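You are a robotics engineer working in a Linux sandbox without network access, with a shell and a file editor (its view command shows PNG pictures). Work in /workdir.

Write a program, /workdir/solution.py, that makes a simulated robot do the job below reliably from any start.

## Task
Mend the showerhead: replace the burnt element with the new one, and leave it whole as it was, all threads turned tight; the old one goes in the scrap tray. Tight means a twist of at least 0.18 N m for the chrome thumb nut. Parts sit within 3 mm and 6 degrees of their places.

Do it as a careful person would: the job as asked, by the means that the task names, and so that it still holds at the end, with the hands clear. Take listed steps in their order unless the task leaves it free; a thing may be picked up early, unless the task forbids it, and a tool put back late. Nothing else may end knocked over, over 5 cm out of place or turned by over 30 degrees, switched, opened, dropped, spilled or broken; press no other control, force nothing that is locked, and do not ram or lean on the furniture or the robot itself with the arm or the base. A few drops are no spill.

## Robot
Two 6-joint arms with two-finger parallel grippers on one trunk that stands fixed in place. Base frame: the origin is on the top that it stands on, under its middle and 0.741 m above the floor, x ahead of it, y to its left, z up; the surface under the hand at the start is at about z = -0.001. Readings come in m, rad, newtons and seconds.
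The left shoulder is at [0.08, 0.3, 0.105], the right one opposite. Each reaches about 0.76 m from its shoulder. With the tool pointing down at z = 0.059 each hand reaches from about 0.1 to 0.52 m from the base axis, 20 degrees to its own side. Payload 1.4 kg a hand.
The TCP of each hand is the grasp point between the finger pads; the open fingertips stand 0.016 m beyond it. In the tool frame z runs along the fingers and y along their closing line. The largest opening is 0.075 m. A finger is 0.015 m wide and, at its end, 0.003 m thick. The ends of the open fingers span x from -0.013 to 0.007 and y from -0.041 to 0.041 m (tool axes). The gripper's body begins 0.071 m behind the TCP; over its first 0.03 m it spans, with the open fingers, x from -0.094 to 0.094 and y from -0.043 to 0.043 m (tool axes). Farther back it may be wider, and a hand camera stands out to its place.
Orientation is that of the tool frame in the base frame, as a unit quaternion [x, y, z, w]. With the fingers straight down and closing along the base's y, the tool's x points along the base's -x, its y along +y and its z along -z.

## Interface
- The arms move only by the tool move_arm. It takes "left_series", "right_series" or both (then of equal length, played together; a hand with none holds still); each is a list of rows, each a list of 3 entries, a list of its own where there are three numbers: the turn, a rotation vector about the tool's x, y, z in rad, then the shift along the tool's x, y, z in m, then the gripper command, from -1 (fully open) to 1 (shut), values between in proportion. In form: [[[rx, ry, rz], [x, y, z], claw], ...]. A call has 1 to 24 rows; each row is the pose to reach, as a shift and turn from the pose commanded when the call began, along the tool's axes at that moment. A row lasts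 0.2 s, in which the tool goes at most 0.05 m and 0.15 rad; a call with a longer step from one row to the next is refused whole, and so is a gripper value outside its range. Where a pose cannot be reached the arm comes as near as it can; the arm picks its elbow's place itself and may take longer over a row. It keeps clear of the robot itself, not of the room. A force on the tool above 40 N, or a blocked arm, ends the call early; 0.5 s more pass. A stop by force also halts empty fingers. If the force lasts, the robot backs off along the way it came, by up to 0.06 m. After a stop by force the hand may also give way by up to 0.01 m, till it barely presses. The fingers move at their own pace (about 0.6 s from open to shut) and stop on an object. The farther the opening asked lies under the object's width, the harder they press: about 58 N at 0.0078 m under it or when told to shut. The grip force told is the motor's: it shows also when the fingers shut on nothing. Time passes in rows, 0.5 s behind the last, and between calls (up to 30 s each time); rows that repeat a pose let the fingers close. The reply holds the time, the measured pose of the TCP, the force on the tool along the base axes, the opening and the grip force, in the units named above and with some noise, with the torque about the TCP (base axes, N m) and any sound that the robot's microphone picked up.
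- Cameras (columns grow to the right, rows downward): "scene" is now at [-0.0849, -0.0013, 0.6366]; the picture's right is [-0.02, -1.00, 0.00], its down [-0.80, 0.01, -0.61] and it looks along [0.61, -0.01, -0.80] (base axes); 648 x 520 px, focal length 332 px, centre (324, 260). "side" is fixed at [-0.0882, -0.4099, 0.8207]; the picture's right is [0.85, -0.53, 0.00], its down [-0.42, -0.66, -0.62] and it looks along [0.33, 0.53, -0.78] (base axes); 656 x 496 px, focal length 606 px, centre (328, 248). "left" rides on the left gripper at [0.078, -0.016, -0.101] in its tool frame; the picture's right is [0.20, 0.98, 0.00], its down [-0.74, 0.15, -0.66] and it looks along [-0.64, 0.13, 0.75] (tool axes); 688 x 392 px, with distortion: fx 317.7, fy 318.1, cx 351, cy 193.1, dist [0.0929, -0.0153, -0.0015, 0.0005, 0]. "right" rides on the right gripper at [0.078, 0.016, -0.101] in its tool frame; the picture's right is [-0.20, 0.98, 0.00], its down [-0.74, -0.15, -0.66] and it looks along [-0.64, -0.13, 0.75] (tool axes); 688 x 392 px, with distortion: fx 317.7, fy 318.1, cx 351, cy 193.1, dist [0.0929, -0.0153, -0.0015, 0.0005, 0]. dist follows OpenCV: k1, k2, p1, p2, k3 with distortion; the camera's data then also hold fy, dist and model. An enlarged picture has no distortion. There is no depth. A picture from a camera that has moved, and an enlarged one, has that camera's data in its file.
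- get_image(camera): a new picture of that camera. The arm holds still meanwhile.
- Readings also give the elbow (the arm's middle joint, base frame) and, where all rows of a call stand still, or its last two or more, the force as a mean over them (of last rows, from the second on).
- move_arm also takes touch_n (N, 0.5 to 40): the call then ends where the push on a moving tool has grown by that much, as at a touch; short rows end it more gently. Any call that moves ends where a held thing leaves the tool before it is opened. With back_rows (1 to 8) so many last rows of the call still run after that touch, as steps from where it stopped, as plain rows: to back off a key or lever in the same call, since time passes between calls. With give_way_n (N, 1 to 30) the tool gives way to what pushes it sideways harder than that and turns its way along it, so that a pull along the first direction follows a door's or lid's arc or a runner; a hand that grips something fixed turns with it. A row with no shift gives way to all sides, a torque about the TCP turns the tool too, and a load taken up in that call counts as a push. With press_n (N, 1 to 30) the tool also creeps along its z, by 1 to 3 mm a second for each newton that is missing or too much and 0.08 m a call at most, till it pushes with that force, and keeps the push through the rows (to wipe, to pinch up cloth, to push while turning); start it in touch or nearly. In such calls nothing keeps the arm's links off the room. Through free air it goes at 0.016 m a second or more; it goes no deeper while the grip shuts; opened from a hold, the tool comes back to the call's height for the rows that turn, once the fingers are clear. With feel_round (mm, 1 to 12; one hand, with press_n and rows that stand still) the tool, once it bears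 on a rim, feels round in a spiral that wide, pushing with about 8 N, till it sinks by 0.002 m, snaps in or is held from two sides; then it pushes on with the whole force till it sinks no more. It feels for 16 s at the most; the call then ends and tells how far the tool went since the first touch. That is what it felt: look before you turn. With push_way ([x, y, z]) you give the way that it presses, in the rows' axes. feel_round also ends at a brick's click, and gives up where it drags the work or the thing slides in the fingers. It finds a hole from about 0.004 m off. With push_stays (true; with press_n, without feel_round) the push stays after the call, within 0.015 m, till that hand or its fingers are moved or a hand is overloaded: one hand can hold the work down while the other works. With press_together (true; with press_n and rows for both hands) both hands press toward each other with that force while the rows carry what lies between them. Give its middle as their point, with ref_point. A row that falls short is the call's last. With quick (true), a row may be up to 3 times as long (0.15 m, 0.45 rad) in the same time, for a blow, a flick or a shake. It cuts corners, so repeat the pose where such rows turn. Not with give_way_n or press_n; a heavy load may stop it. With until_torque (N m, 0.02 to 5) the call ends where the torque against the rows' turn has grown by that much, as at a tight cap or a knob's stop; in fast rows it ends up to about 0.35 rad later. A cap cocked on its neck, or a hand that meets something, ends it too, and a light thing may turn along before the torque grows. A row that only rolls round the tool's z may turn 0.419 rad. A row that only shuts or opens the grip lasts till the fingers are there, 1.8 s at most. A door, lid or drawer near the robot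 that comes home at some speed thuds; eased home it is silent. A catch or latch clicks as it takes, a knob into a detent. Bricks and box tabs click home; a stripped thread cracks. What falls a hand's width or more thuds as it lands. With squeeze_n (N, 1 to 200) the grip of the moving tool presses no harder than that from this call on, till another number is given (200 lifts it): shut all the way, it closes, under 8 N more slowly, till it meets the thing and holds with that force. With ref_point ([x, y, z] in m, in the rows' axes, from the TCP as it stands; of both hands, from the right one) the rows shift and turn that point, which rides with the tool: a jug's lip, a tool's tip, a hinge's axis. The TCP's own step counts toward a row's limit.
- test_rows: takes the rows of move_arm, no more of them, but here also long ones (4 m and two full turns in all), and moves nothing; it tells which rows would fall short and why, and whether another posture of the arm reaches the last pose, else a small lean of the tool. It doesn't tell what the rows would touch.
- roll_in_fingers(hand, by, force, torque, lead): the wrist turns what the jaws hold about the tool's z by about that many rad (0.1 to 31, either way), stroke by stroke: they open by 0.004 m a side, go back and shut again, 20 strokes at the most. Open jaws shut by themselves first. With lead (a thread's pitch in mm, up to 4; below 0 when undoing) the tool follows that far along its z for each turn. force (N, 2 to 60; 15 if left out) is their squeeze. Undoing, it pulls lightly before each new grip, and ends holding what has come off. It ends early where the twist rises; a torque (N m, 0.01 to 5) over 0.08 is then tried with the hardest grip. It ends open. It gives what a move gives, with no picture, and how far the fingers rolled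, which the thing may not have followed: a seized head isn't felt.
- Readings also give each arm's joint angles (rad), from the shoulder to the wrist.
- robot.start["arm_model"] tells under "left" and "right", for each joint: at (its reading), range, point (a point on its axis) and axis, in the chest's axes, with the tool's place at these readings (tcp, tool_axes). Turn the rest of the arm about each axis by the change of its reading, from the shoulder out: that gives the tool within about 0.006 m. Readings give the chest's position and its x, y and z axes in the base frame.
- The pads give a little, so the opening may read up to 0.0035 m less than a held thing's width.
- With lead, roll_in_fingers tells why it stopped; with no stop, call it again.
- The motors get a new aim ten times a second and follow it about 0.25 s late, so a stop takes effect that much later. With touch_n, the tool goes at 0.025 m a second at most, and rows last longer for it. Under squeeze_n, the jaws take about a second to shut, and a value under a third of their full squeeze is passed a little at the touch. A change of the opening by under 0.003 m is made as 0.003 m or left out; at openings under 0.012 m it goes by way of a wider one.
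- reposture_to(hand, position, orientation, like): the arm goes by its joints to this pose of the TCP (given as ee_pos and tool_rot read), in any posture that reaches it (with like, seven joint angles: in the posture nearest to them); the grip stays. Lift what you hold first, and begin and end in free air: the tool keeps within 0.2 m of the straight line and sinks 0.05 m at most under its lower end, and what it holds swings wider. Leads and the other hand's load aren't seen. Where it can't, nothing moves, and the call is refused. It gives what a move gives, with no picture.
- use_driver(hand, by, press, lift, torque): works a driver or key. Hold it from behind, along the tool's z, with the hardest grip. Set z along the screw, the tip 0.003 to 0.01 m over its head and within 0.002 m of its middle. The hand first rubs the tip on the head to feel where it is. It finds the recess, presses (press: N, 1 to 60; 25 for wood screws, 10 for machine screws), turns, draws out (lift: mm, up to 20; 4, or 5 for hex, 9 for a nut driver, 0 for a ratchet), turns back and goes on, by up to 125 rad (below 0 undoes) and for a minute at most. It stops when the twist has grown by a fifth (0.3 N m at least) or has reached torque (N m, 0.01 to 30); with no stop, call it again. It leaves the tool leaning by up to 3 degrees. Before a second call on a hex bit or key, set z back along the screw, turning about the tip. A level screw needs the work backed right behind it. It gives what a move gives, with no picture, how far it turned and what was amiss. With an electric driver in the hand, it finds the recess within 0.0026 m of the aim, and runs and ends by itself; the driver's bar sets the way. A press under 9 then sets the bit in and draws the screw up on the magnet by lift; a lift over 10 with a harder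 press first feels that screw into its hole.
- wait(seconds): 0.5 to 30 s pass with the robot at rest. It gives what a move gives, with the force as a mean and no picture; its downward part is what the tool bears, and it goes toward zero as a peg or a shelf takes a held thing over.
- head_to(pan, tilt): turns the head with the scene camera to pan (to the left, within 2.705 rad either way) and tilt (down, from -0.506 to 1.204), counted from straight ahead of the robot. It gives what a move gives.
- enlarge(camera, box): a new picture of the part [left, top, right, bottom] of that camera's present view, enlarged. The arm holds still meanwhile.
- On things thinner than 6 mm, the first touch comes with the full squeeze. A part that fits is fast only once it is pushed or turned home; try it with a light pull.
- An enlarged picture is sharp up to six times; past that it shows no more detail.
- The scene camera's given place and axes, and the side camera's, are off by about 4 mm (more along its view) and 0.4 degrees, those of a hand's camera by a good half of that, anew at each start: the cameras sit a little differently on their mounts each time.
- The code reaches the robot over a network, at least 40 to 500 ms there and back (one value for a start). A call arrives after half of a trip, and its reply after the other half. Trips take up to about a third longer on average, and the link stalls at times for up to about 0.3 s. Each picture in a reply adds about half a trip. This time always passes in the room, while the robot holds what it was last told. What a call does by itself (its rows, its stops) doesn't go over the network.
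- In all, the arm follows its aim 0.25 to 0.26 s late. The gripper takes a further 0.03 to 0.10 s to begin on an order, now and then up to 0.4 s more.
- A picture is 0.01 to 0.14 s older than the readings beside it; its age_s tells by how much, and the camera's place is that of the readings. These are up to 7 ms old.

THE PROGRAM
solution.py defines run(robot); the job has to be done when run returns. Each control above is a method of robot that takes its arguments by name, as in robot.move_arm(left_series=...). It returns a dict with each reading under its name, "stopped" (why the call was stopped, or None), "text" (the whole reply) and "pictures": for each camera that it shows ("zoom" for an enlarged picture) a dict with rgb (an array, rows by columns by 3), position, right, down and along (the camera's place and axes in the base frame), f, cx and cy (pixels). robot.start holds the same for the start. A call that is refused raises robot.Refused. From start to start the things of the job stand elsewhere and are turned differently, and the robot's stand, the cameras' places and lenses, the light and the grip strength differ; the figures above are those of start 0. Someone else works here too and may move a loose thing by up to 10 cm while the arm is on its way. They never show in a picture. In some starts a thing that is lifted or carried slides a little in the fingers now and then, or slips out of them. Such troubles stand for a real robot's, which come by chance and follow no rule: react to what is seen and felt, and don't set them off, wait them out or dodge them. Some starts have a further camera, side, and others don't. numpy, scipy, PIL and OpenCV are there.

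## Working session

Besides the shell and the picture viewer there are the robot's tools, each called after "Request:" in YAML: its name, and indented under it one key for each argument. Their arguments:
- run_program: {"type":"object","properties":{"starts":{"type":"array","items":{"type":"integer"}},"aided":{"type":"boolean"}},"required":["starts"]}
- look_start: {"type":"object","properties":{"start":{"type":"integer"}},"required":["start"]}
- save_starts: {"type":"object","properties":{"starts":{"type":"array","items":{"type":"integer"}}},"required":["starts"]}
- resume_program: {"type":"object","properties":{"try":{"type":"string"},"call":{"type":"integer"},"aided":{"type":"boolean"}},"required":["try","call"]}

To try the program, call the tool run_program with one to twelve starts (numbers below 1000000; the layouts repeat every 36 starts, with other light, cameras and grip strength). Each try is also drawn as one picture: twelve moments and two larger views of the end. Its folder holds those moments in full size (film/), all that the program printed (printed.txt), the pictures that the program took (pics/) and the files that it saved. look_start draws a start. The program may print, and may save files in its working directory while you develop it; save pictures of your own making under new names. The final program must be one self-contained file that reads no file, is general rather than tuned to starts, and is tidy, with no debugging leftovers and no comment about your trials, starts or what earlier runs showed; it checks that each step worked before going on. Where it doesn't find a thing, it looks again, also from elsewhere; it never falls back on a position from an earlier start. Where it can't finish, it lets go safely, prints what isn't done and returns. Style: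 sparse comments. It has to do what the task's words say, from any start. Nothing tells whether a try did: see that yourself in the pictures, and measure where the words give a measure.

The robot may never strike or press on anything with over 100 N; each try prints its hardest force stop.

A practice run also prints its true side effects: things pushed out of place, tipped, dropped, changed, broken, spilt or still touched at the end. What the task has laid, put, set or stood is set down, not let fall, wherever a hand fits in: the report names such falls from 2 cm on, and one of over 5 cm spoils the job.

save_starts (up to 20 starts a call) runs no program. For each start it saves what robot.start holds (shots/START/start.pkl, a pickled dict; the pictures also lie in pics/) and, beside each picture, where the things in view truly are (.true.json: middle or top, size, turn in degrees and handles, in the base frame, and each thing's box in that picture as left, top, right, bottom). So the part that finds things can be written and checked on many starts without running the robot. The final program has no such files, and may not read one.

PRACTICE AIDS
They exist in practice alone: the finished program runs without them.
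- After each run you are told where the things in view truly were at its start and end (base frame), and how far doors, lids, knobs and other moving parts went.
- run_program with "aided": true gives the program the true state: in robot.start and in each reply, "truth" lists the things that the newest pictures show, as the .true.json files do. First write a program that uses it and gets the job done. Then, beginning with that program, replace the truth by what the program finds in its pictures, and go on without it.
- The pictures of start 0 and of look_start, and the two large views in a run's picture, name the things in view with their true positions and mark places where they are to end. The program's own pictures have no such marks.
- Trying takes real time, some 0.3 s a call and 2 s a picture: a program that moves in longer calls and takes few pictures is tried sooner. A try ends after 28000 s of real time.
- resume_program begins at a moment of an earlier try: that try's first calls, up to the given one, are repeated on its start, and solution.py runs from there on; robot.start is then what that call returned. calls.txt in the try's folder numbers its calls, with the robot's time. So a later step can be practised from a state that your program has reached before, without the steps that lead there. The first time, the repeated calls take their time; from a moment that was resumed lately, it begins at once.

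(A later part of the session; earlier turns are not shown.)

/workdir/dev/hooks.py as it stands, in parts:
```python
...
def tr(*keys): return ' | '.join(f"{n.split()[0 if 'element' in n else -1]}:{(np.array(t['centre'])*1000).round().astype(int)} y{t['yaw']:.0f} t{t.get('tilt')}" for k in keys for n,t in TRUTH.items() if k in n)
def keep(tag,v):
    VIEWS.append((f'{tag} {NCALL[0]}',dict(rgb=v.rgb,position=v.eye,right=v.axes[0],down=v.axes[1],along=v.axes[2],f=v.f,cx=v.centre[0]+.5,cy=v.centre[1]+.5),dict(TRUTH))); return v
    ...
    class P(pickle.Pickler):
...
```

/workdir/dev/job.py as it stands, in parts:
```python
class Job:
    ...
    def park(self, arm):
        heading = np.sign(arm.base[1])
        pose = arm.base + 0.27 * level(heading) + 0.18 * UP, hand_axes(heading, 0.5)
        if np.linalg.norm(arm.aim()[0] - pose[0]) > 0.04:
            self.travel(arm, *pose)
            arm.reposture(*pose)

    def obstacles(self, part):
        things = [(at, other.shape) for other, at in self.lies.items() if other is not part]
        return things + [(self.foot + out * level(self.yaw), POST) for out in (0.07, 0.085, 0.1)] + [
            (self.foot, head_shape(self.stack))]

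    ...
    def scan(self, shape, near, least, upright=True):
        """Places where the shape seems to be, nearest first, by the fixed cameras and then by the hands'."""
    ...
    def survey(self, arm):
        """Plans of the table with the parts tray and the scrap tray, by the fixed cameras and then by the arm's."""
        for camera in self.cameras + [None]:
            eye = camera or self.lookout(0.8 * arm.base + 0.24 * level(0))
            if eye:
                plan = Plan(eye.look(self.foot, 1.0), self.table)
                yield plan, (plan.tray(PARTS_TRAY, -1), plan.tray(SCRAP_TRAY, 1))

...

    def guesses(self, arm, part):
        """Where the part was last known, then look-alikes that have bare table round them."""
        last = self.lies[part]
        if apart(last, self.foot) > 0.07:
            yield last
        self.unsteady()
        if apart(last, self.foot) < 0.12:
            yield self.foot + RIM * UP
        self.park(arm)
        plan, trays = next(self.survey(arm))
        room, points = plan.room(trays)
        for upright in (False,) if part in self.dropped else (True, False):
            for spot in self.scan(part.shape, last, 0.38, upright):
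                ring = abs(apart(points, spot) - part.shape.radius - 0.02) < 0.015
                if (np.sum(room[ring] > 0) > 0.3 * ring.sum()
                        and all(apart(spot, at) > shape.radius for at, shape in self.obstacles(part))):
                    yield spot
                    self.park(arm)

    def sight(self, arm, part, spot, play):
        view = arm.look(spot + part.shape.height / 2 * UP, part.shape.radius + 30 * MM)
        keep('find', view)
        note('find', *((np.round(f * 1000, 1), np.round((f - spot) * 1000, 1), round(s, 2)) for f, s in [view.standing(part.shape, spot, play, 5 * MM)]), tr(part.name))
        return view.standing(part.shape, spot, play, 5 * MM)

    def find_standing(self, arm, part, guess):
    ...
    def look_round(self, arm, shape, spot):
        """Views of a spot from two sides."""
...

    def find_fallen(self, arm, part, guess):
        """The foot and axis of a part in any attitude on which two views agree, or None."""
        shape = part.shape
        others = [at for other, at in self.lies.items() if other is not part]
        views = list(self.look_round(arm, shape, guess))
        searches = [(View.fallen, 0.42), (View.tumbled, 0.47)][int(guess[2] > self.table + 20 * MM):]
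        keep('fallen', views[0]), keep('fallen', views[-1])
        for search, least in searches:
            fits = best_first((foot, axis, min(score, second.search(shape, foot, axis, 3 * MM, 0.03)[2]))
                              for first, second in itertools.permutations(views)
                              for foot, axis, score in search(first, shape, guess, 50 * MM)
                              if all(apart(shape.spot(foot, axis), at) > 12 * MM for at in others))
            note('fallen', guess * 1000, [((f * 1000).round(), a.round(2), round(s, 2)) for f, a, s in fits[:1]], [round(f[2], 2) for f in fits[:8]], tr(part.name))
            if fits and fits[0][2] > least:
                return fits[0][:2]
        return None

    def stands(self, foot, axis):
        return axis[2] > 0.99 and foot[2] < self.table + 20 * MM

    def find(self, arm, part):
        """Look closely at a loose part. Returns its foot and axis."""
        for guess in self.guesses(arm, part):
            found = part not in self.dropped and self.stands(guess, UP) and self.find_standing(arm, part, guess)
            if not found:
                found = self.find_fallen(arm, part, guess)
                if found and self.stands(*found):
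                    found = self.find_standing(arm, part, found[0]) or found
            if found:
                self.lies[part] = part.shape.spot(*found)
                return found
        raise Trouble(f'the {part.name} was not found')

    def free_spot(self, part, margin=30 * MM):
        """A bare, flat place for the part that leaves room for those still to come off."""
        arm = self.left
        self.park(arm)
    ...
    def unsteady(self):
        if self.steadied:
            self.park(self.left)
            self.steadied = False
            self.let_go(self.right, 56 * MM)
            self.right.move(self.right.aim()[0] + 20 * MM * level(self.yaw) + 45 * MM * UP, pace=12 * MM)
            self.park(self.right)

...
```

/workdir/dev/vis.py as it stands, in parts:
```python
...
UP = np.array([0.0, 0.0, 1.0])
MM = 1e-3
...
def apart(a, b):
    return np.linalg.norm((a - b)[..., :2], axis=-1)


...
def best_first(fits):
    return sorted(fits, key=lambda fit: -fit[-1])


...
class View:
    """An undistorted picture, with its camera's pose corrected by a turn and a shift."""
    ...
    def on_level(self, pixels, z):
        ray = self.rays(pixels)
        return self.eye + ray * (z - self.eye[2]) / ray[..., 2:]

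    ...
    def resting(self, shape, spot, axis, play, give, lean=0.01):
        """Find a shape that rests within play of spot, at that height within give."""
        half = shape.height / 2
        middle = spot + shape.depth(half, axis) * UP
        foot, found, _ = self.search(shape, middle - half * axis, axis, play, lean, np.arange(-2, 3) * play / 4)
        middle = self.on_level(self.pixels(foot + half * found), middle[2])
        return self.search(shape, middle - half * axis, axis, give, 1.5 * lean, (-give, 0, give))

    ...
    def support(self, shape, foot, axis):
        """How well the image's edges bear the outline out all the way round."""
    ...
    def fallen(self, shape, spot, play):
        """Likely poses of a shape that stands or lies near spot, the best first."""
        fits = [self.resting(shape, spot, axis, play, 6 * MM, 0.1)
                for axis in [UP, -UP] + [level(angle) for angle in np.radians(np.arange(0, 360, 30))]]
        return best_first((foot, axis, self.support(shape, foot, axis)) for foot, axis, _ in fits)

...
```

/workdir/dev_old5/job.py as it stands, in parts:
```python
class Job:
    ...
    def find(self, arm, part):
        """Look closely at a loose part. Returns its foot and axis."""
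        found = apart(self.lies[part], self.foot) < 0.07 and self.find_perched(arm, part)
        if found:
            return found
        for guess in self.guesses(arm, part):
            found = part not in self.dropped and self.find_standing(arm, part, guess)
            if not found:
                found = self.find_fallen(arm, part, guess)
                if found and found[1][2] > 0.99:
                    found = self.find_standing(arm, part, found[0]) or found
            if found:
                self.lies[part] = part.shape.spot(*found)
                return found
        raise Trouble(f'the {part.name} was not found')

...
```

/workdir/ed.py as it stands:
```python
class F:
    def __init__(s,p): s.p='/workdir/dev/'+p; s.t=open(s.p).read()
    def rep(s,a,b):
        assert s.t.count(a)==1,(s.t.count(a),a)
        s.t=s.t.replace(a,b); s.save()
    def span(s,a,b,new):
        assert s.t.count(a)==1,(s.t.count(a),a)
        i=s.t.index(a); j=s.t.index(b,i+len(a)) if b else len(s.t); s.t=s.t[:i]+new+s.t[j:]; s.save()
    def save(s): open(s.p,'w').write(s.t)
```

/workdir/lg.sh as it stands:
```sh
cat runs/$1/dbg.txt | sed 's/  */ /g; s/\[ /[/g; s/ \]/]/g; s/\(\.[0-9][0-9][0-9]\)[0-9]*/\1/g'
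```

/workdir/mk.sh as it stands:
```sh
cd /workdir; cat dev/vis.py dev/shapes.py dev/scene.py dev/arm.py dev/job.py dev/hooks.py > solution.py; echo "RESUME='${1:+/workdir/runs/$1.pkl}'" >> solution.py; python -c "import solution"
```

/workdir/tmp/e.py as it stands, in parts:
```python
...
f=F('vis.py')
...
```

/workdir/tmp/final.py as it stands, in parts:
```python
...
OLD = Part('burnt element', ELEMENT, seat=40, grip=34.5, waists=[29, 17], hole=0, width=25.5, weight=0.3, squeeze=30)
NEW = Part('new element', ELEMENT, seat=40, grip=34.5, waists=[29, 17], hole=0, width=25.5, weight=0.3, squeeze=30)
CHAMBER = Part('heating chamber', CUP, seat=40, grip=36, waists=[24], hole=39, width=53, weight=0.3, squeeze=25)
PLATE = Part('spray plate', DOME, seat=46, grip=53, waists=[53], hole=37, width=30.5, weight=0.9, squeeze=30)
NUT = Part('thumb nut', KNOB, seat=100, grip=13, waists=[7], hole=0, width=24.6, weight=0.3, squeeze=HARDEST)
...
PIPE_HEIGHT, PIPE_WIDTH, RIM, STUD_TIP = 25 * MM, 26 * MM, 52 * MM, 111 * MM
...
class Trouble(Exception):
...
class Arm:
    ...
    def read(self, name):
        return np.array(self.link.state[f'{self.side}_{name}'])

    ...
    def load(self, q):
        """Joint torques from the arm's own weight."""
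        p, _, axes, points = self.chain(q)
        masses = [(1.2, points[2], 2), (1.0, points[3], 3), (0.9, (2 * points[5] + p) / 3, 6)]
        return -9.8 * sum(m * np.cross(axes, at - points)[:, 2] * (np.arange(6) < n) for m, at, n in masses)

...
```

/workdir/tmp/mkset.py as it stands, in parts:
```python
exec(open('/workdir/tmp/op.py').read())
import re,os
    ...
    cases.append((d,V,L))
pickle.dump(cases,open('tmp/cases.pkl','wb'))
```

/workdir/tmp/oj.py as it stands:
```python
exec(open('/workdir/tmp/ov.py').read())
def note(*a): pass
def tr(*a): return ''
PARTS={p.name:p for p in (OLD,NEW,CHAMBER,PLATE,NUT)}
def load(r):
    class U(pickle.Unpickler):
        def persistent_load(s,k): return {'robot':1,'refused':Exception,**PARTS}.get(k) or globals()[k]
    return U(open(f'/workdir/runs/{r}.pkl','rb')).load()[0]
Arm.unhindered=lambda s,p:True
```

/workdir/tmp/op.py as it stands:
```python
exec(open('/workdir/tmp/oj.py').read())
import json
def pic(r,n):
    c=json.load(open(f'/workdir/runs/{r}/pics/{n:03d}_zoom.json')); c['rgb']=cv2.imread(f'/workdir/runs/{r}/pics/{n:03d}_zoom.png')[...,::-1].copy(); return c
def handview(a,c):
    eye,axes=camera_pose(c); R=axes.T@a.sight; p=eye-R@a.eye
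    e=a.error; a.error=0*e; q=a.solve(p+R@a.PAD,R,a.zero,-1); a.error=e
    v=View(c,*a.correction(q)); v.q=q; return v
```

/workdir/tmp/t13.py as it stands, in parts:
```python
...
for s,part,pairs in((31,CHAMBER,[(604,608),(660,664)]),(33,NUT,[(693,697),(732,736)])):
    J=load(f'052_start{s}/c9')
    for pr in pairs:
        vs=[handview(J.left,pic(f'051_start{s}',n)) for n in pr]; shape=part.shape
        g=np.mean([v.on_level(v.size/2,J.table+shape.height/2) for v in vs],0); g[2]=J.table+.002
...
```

```bash
cd /workdir && cat > tmp/t14.py <<'E'
exec(open('/workdir/tmp/op.py').read())
import re
from multiprocessing import Pool
cv2.setNumThreads(1)
N={'chamber':CHAMBER,'nut':NUT,'new':NEW,'burnt':OLD,'plate':PLATE}
jobs=[]; seen=set()
for d,V,L in pickle.load(open('tmp/cases.pkl','rb')):
    V=[v for v in V if v[0].startswith('fallen')]; L=[l for l in L if l.startswith('fallen')]
    for i,l in enumerate(L[:len(V)//2]):
        g=np.array(l[l.index('[')+1:l.index(']')].split(),float)/1000
        m=re.search(r'(\w+):\[([^\]]*)\] y\S+ t(\d+)',l); key=(d,m[0][:m[0].index(']')])
        if key in seen: continue
        seen.add(key)
        jobs.append((d[5:8]+' '+V[2*i][0][7:],[View(V[2*i][1]),View(V[2*i+1][1])],g,m[1],np.array(m[2].split(),float)/1000,m[3]))
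for s,pairs in((31,[(604,608),(645,649),(660,664),(692,696)]),(33,[(693,697),(732,736),(767,771)])):
    J=load(f'052_start{s}/c9')
    for pr in pairs:
        vs=[handview(J.left,pic(f'051_start{s}',n)) for n in pr]
        g=np.mean([v.on_level(v.size/2,J.table+.015) for v in vs],0); g[2]=J.table+.002
        for n in('chamber','nut','new'): jobs.append((f'{s} {pr[0]}',vs,g,n,np.array([.275,.24,.02] if (s,n)==(31,'chamber') else [9,9,9]),'-'))
def work(k):
    tag,vs,g,n,true,tilt=jobs[k]; shape=N[n].shape; o=f'{tag} {n} t{tilt}:'
    for search in [View.fallen,View.tumbled][int(g[2]>.02):]:
        fits=best_first((f,a,min(sc,b.support(shape,*b.search(shape,f,a,.003,.03)[:2]))) for v,b in itertools.permutations(vs) for f,a,sc in search(v,shape,g,.05))
        near=lambda f:np.linalg.norm(f[0]+f[1]*shape.height/2-true)<.022
        t=[f for f in fits if near(f)]; w=[f for f in fits if not near(f)]
        flip=[f for f in t if f[1]@t[0][1]<.8]
        o+=f" | {search.__name__[0]} true {t[0][2]:.2f} t{np.degrees(np.arccos(t[0][1][2])):.0f} (other {flip[0][2] if flip else 0:.2f})" if t else f' | {search.__name__[0]} -'
        o+=f" false {w[0][2] if w else 0:.2f}"
    return o
with Pool(2) as P:
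    for o in P.imap(work,range(len(jobs))): print(o,flush=True)
E
OMP_NUM_THREADS=1 OPENBLAS_NUM_THREADS=1 timeout 1500 python tmp/t14.py > tmp/t14.txt 2>&1; cat tmp/t14.txt
```

```text
Still running in the background as job /tmp/bash_jobs.1000/4112e7231b39 (pid 11500).
```

```bash
cd /workdir && cat tmp/t14.txt
```

```text
041 398 chamber t0: | f true 0.80 t1 (other 0.43) false 0.08 | t true 0.80 t1 (other 0.43) false 0.00
041 474 nut t180: | f true 0.51 t180 (other 0.29) false 0.21 | t true 0.53 t180 (other 0.26) false 0.22
041 536 nut t86: | f true 0.53 t86 (other 0.30) false 0.15 | t true 0.51 t86 (other 0.28) false 0.24
042 395 chamber t0: | f true 0.77 t1 (other 0.44) false 0.14 | t true 0.77 t1 (other 0.44) false 0.00
042 430 chamber t0: | f true 0.75 t1 (other 0.45) false 0.10 | t true 0.75 t1 (other 0.45) false 0.00
042 504 nut t0: | f true 0.51 t2 (other 0.32) false 0.18 | t true 0.52 t2 (other 0.29) false 0.00
042 583 nut t0: | f true 0.39 t1 (other 0.21) false 0.17 | t true 0.40 t0 (other 0.00) false 0.06
042 632 chamber t0: | f true 0.78 t1 (other 0.44) false 0.15 | t true 0.78 t1 (other 0.44) false 0.08
042 676 chamber t0: | f true 0.68 t1 (other 0.36) false 0.05 | t true 0.68 t1 (other 0.35) false 0.04
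042 724 chamber t90: | f true 0.69 t90 (other 0.34) false 0.12 | t true 0.69 t90 (other 0.34) false 0.00
042 771 chamber t0: | f true 0.79 t1 (other 0.43) false 0.13 | t true 0.79 t1 (other 0.43) false 0.00
043 574 chamber t0: | f true 0.65 t1 (other 0.37) false 0.07 | t true 0.65 t1 (other 0.37) false 0.11
043 598 plate t0: | f true 0.80 t1 (other 0.00) false 0.46 | t true 0.80 t1 (other 0.00) false 0.40
043 454 new t0: | f true 0.68 t0 (other 0.08) false 0.12 | t true 0.30 t162 (other 0.07) false 0.15
043 467 new t0: | f true 0.58 t2 (other 0.12) false 0.00 | t true 0.59 t2 (other 0.00) false 0.09
044 365 chamber t38: | t true 0.63 t38 (other 0.39) false 0.21
044 451 chamber t0: | f true 0.79 t1 (other 0.43) false 0.09 | t true 0.80 t1 (other 0.43) false 0.00
044 593 burnt t73: | t true 0.58 t73 (other 0.00) false 0.34
045 365 chamber t38: | t true 0.61 t38 (other 0.34) false 0.12
045 408 chamber t0: | f true 0.82 t1 (other 0.44) false 0.11 | t true 0.82 t1 (other 0.44) false 0.00
045 575 burnt t108: | t true 0.56 t107 (other 0.25) false 0.22
046 365 chamber t38: | t true 0.62 t38 (other 0.34) false 0.16
046 409 chamber t0: | f true 0.82 t1 (other 0.44) false 0.12 | t true 0.82 t1 (other 0.44) false 0.00
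046 538 burnt t108: | t true 0.57 t108 (other 0.00) false 0.29
046 589 burnt t0: | f true 0.66 t1 (other 0.11) false 0.08 | t true 0.66 t1 (other 0.12) false 0.16
046 620 burnt t0: | f true 0.66 t1 (other 0.11) false 0.09 | t true 0.66 t1 (other 0.12) false 0.38
046 700 new t20: | t true 0.48 t22 (other 0.32) false 0.25
046 742 new t0: | f true 0.73 t0 (other 0.21) false 0.11 | t true 0.72 t0 (other 0.17) false 0.29
046 838 chamber t90: | t - false 0.26
046 898 chamber t0: | f true 0.76 t1 (other 0.44) false 0.08 | t true 0.76 t1 (other 0.45) false 0.00
047 362 chamber t38: | t true 0.62 t38 (other 0.35) false 0.14
047 406 chamber t0: | f true 0.83 t1 (other 0.44) false 0.13 | t true 0.83 t1 (other 0.44) false 0.00
047 501 plate t30: | t true 0.74 t30 (other 0.00) false 0.32
047 546 plate t0: | f true 0.79 t1 (other 0.44) false 0.18 | t true 0.79 t1 (other 0.21) false 0.44
047 663 nut t0: | t - false 0.11
052 502 new t0: | f true 0.57 t1 (other 0.08) false 0.05 | t - false 0.03
052 903 nut t0: | f true 0.43 t1 (other 0.25) false 0.07 | t true 0.44 t1 (other 0.20) false 0.07
31 604 chamber t-: | f - false 0.10 | t - false 0.10
31 604 nut t-: | f - false 0.19 | t - false 0.27
31 604 new t-: | f - false 0.11 | t - false 0.14
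31 645 chamber t-: | f - false 0.14 | t - false 0.15
31 645 nut t-: | f - false 0.22 | t - false 0.13
31 645 new t-: | f - false 0.15 | t - false 0.14
31 660 chamber t-: | f - false 0.14 | t - false 0.14
31 660 nut t-: | f - false 0.22 | t - false 0.22
31 660 new t-: | f - false 0.20 | t - false 0.18
31 692 chamber t-: | f - false 0.15 | t - false 0.14
31 692 nut t-: | f - false 0.19 | t - false 0.23
31 692 new t-: | f - false 0.19 | t - false 0.18
33 693 chamber t-: | f - false 0.13 | t - false 0.14
33 693 nut t-: | f - false 0.19 | t - false 0.29
33 693 new t-: | f - false 0.16 | t - false 0.19
33 732 chamber t-: | f - false 0.10 | t - false 0.30
33 732 nut t-: | f - false 0.13 | t - false 0.39
33 732 new t-: | f - false 0.17 | t - false 0.17
33 767 chamber t-: | f - false 0.07 | t - false 0.08
33 767 nut t-: | f - false 0.13 | t - false 0.12
33 767 new t-: | f - false 0.06 | t - false 0.07
```

```bash
cd /workdir; cat > tmp/t15.py <<'E'
exec(open('/workdir/tmp/op.py').read())
from multiprocessing import Pool
cv2.setNumThreads(1)
for r,n,part,g in(('051_start33',662,NUT,(.4,.21,0)),('051_start33',663,NUT,(.4,.21,0)),('051_start31',654,CHAMBER,(.28,.24,0)),('051_start31',523,OLD,(.29,-.28,0))):
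    v=View(pic(r,n)); g=np.array(g); f,a,s=v.resting(part.shape,g,UP,.08,.008)
    print(part.name,f,round(s,2),round(v.support(part.shape,f,a),2),[(f.round(3).tolist(),round(s,2)) for f,a,s in v.fallen(part.shape,g,.08)[:2]])
def work(d):
    D=pickle.load(open(d+'/views.pkl','rb')); T=D[-1][2]; z=T['chrome thumb nut']['centre'][2]-.109
    new=np.array(T['new element']['centre']); head=np.array(T['chrome thumb nut']['centre']); o={}
    for tag,c,_ in D[2:]:
        v=View(c)
        if v.eye[2]<.5: continue
        g=v.on_level(v.size/2,z+.015); g[2]=z
        if not(.12<g[0]<.47 and -.1<g[1]<.5) or v.f<600: continue
        for part in (NUT,CHAMBER,NEW):
            f,a,s=v.resting(part.shape,g,UP,.08,.008)
            for kind,(f,a,s) in (('old',(f,a,s)),('up',(f,a,v.support(part.shape,f,a))),('fal',v.fallen(part.shape,g,.08)[0])):
                if apart(f,head)<.12 or apart(f,new)<.035 and part is not NEW: continue
                w='true' if apart(f,new)<.035 else 'far' if f[0]>.46 else 'false'
                k=f'{part.name[:3]} {kind} {w}'; o[k]=max(o.get(k,0),s)
    return o
with Pool(2) as P: R=P.map(work,sorted(glob.glob('runs/026_*')))
for k in sorted({k for o in R for k in o}): print(k,' '.join(f'{o.get(k,0):.2f}'[1:] for o in R))
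E
OMP_NUM_THREADS=1 OPENBLAS_NUM_THREADS=1 timeout 570 python tmp/t15.py 2>&1 | sed 's/np.float64//g'
```

```text
thumb nut [0.41 0.22 0.  ] 0.71 0.68 [([0.404, 0.217, 0.004], (0.69)), ([0.412, 0.221, 0.008], (0.48))]
thumb nut [0.4  0.22 0.  ] 0.69 0.68 [([0.407, 0.218, 0.001], (0.68)), ([0.408, 0.219, 0.013], (0.44))]
heating chamber [0.28 0.25 0.01] 0.72 0.3 [([0.279, 0.247, 0.003], (0.32)), ([0.278, 0.246, 0.045], (0.13))]
burnt element [ 0.29 -0.29  0.  ] 0.61 0.59 [([0.294, -0.289, -0.001], (0.6)), ([0.282, -0.28, 0.018], (0.45))]
hea fal false .20 .36 .24 .18 .15 .20 .19 .19 .21 .17 .17 .19
hea fal far .00 .00 .21 .00 .00 .00 .00 .36 .37 .00 .00 .19
hea old false .18 .20 .21 .13 .14 .14 .19 .22 .23 .12 .19 .13
hea old far .00 .00 .25 .00 .00 .00 .00 .00 .00 .00 .00 .25
hea up false .12 .09 .09 .06 .07 .04 .10 .11 .12 .04 .16 .07
hea up far .00 .00 .18 .00 .00 .00 .00 .00 .00 .00 .00 .13
new fal false .14 .15 .17 .14 .21 .26 .14 .23 .19 .23 .16 .23
new fal far .00 .00 .34 .00 .00 .00 .16 .00 .25 .00 .00 .00
new fal true .70 .65 .68 .65 .73 .69 .65 .67 .70 .65 .72 .62
new old false .17 .16 .18 .17 .16 .13 .18 .16 .14 .17 .12 .17
new old far .00 .00 .40 .00 .00 .00 .00 .00 .00 .00 .00 .14
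new old true .73 .67 .69 .64 .78 .72 .70 .69 .73 .64 .73 .64
new up false .09 .04 .13 .05 .05 .07 .08 .09 .06 .10 .09 .04
new up far .00 .00 .32 .00 .00 .00 .00 .00 .00 .00 .00 .10
new up true .71 .66 .69 .65 .74 .69 .67 .67 .70 .62 .73 .63
thu fal false .18 .26 .25 .23 .38 .20 .29 .40 .24 .27 .36 .25
thu fal far .00 .00 .00 .00 .00 .00 .00 .00 .00 .00 .00 .27
thu old false .28 .23 .29 .26 .20 .21 .27 .21 .25 .22 .19 .23
thu up false .15 .07 .19 .08 .09 .07 .12 .10 .15 .14 .12 .13
```

```bash
cd /workdir && cat > tmp/e.py <<'E'
from ed import F
f=F('job.py')
f.span("    def guesses(self","    def sight(self",'''    def guesses(self, arm, part):
        """Where the part was last known, then its look-alikes; far ones may be prints, unless bare table is round them."""
        last = self.lies[part]
        if apart(last, self.foot) > 0.07:
            yield last
        self.unsteady()
        if part in self.dropped and apart(last, self.foot) < 0.12:
            yield self.foot + RIM * UP
        self.park(arm)
        plan, trays = next(self.survey(arm))
        room, points = plan.room(trays)
        for spot in self.scan(part.shape, last, 0.38, part not in self.dropped):
            ring = abs(apart(points, spot) - part.shape.radius - 0.02) < 0.015
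            note('guess', spot * 1000, np.sum(room[ring] > 0) / max(ring.sum(), 1), tr(part.name))
            if ((spot[0] < 0.35 or np.sum(room[ring] > 0) > 0.35 * ring.sum())
                    and all(apart(spot, at) > shape.radius for at, shape in self.obstacles(part))):
                yield spot
                self.park(arm)

''')
f.rep("its look-alikes; far ones may be prints, unless bare table is round them.","its look-alikes; far ones with no table round them are prints.")
f.span("    def find_fallen(self","    def stands(self",'''    def find_fallen(self, arm, part, guess):
        """The foot and axis of a part in any attitude on which two views agree, or None."""
        shape, fits = part.shape, [(None, 0.0)]
        others = [(at, other.shape.radius) for other, at in self.lies.items() if other is not part]
        searches = [(View.fallen, 0.31, self.stands(guess, UP)), (View.tumbled, 0.43, part in self.dropped)]
        for first, second in itertools.permutations(self.look_round(arm, shape, guess)):
            keep('fallen', first)
            for search, least, applies in searches:
                for foot, axis, score in search(first, shape, guess, 50 * MM) if applies else ():
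                    if score > least and all(apart(shape.spot(foot, axis), at) > radius for at, radius in others):
                        confirmed = second.support(shape, *second.search(shape, foot, axis, 3 * MM, 0.03)[:2])
                        fits.append(((foot, axis), min(score, confirmed) - least))
        note('fallen', guess * 1000, [((f[0] * 1000).round(), f[1].round(2), round(s, 2)) for f, s in best_first(fits[1:])[:1]], tr(part.name))
        return best_first(fits)[0][0]

''')
f.rep("found = part not in self.dropped and self.stands(guess, UP) and self.find_standing(arm, part, guess)","found = part not in self.dropped and self.find_standing(arm, part, guess)")
f.rep("""                return found
        raise Trouble(f'the {part.name} was not found')
""","""                return found
        if part in self.dropped:
            raise Trouble(f'the {part.name} was not found')
        self.dropped.add(part)
        return self.find(arm, part)
""")
E
PYTHONPATH=. python tmp/e.py; ./mk.sh; ./lg.sh 052_start40 | sed -n '/fitting the thumb nut/,/^ on/p' | grep -vE "^ down|^spot|^head" | sed 's/array//g; s/np.float64//g; s/| body.*//' | cut -c1-170 | head -60
```

```text
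== 11 fitting the thumb nut 695 1001.9
pipe #708 miss=[-1. 0.5 1.7] F=[1.1 -1. -0.4] Tz=0.01 w=56.5
pipe #709 miss=[-1. 0.5 1.8] F=[0.4 -0.7 1.5] Tz=0.03 w=25.2 body:[336 -90 46] y-124 t0
inspect [354.4 -65.8 -5.5] [0. -0.1] 0.63 spray plate 0.0 0.67 plate:[351 -67 64] y-122 t0
find (([222.7, 9.2, -4.7]), ([0. , -0.3, 3.4]), 0.58) nut:[221 9 0] y-80 t0
find (([222.9, 8.2, -5.4]), ([0.3, -1. , -0.6]), 0.6) nut:[221 9 0] y-80 t0
pinch #730 miss=[-0.2 0.6 -1.] F=[-0.8 1. 1.8] Tz=0.01 w=24.6 nut:[221 9 0] y-80 t0
lift #732 miss=[2. -1.9 1.7] F=[0.1 -0.2 0.4] Tz=-0.01 w=24.4 nut:[222 5 129] y-80 t0
held [-1.6 0.1 0.5] [-0.1 -0.1 0.] 0.54 nut:[352 -70 129] y-51 t0
peck [0. 0. 0.] #740 miss=[-0.3 -0.6 6.4] F=[-0.4 1.7 0.8] Tz=0.02 w=24.4 nut:[351 -67 109] y-51 t1
held [-1.5 0.3 0.4] [-0.1 -0.3 0.1] 0.53 nut:[353 -69 120] y-51 t0
peck [0. 0. 0.] #746 miss=[0.3 -0.1 7.1] F=[0.7 -0.7 1.9] Tz=0.03 w=24.4 nut:[351 -67 110] y-51 t0
held [-1.2 0.2 0.4] [-0.2 0.2 0.1] 0.52 nut:[350 -67 119] y-51 t1
peck [2.559 -1.566 0.] #759 miss=[-0.1 1.3 7.3] F=[-0.1 -0.3 0.3] Tz=-0.01 w=24.4 nut:[353 -68 110] y-51 t0
held [-1.4 0.4 0.4] [-0.3 0.4 0.1] 0.53 nut:[354 -70 122] y-51 t0
peck [-2.559 1.566 0.] #770 miss=[0.1 -1.9 8.2] F=[0.4 -1. 1.9] Tz=0.01 w=24.4 nut:[349 -68 111] y-51 t1
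held [-1.4 0.2 0.4] [-0.2 0.4 0.1] 0.51 nut:[348 -67 121] y-51 t0
peck [2.636 1.433 0.] #782 miss=[0.7 -1.3 8.2] F=[0.5 -2.1 0.9] Tz=-0.02 w=24.4 nut:[355 -67 111] y-51 t0
held [-1. 0.4 0.5] [-0.3 0.7 0.1] 0.52 nut:[355 -66 120] y-51 t0
peck [-2.636 -1.433 0.] #788 miss=[-0. 0.9 7.9] F=[-0.8 0.6 0.5] Tz=0.02 w=24.4 nut:[348 -68 111] y-51 t0
held [-1.4 0.5 0.2] [-0.4 0.7 0.2] 0.52 nut:[349 -69 120] y-51 t0
peck [0.077 2.999 0.] #797 miss=[0.5 1.5 8.] F=[0.1 0.7 0.8] Tz=0.0 w=24.4 nut:[351 -63 111] y-51 t0
held [-1.2 0.3 0.6] [-0.4 0.6 0.2] 0.52 nut:[352 -64 121] y-51 t0
peck [-0.077 -2.999 0.] #810 miss=[0. -0.3 7.7] F=[0.8 -1.2 1.6] Tz=0.0 w=24.4 nut:[350 -71 111] y-51 t0
held [-1.2 0.4 0.2] [-0.6 0.9 0.3] 0.5 nut:[349 -69 118] y-51 t1
peck [5.094 -0.251 0.] #819 miss=[-0.7 -0.8 7.9] F=[0.6 -0.1 0.8] Tz=-0.03 w=24.4 nut:[356 -68 111] y-51 t1
held [-1.4 0.4 0.4] [-0.5 1.3 0.2] 0.52 nut:[355 -67 120] y-51 t1
peck [-5.094 0.251 0.] #825 miss=[0.3 -1. 8.2] F=[0.8 -0.3 1.3] Tz=0.0 w=24.4 nut:[347 -67 111] y-51 t1
held [-1.3 0.2 0.3] [-0.5 1.4 0.2] 0.52 nut:[346 -66 119] y-51 t1
peck [2.764 4.286 0.] #840 miss=[-1.1 1.7 7.8] F=[-1.7 1.2 2.3] Tz=-0.02 w=24.4 nut:[353 -61 111] y-51 t1
held [-0.9 0.5 0.2] [-0.4 1.3 0.2] 0.54 nut:[353 -61 120] y-51 t0
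peck [-2.764 -4.286 0.] #853 miss=[-0.8 0.4 8.2] F=[1.4 -1.7 3.] Tz=0.02 w=24.4 nut:[347 -72 111] y-51 t0
held [-1.3 0.4 0.3] [-0.5 1.7 0.2] 0.51 nut:[346 -70 118] y-51 t1
peck [-2.33 4.537 0.] #858 miss=[-0.9 0.5 7.7] F=[1.2 -0.5 1.6] Tz=-0.03 w=24.4 nut:[348 -62 111] y-51 t1
held [-1.3 0.5 0.4] [-0.4 1.3 0.2] 0.52 nut:[346 -59 117] y-51 t0
peck [2.33 -4.537 0.] #868 miss=[-0. 0. 8.1] F=[0.3 -0.8 1.] Tz=-0.07 w=24.4 nut:[353 -71 111] y-51 t0
laid [302.6 125. -3.8] nut:[303 123 4] y-55 t0
TROUBLE 891 put_on Trouble('the thumb nut does not go onto the stud') body:[337 -90 46] y-125 t0 | plate:[352 -67 64] y-118 t0 | new:[353 -67 49] y55 t0 | nut:[303 123 4]
fallen [302.6 125.004 -3.802] [(([302., 126., -4.]), ([0.02, -0.01, 1.]), 0.49)] [0.49, 0.49, 0.33, 0.29, 0.29, 0.28, 0.28, 0.27] nut:[303 123 4] y-55 t0
find (([303.3, 125.3, -2.7]), ([1.1, -0.4, 0.9]), 0.51) nut:[303 123 4] y-55 t0
inspect [356.4 -64.7 -6.] [0.1 0.1] 0.7 spray plate -0.0 0.7 plate:[352 -67 64] y-118 t0
find (([302.6, 124.2, -2.6]), ([-0.7, -1.1, 0.]), 0.52) nut:[303 123 4] y-55 t0
find (([302.8, 124.1, -3.1]), ([0.2, -0.1, -0.5]), 0.5) nut:[303 123 4] y-55 t0
pinch #933 miss=[0.9 0.4 0.4] F=[0.1 -0.5 -0.5] Tz=0.05 w=24.4 nut:[303 124 4] y-55 t0
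lift #935 miss=[1.7 0.1 -0.1] F=[1.4 -0.1 0.] Tz=-0.01 w=24.4 nut:[303 123 128] y-55 t0
held [0.4 0.5 0.9] [-0.2 0.3 0.1] 0.52 nut:[351 -66 126] y-51 t0
peck [0. 0. 0.] #942 miss=[0.7 0.1 4.] F=[0.7 -1.2 2.2] Tz=0.01 w=24.4 nut:[353 -67 106] y-51 t0
start #946 miss=[0.5 -2.2 3.5] F=[1.5 -0.6 0.1] Tz=0.03 w=24.4 nut:[353 -67 105] y-130 t0
 tug 0.006 5.5
inspect [355.6 -65.1 -5.9] [0.1 0.1] 0.56 thumb nut 6.2 0.69 nut:[353 -66 106] y-129 t0
pinch #963 miss=[-0.3 -0.1 -0.] F=[0.6 -0.8 -0.7] Tz=-0.03 w=24.6 nut:[353 -67 106] y-129 t0
 on #965 miss=[1.2 -0.5 -0.4] F=[-0.2 -0.9 0.] Tz=0.01 w=24.6 nut:[353 -67 105] y128 t0 
```

```bash
cd /workdir && ls && wc -l dev/*.py
```

```text
dev
dev_old1
dev_old2
dev_old3
dev_old4
dev_old5
dev_old6
dev_old7
ed.py
fin.py
lg.sh
mk.sh
mont.py
pics
runs
shots
showviews.py
sm.sh
solution.py
start0
tmp
   335 dev/arm.py
   109 dev/base.py
    48 dev/cal.py
    18 dev/e1.py
    37 dev/e10.py
    38 dev/e11.py
    23 dev/e12.py
    33 dev/e13.py
    36 dev/e14.py
    36 dev/e15.py
    43 dev/e16.py
    49 dev/e17.py
    54 dev/e18.py
    43 dev/e19.py
    29 dev/e2.py
    18 dev/e20.py
    22 dev/e3.py
    15 dev/e4.py
    11 dev/e5.py
    13 dev/e6.py
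    25 dev/e7.py
    22 dev/e8.py
    23 dev/e9.py
    42 dev/hooks.py
    17 dev/hooks0.py
  1006 dev/job.py
    13 dev/main.py
    75 dev/scene.py
    45 dev/shapes.py
    65 dev/util.py
   273 dev/vis.py
     7 dev/x1.py
    21 dev/x2.py
    15 dev/x3.py
    12 dev/x4.py
  2671 total
```

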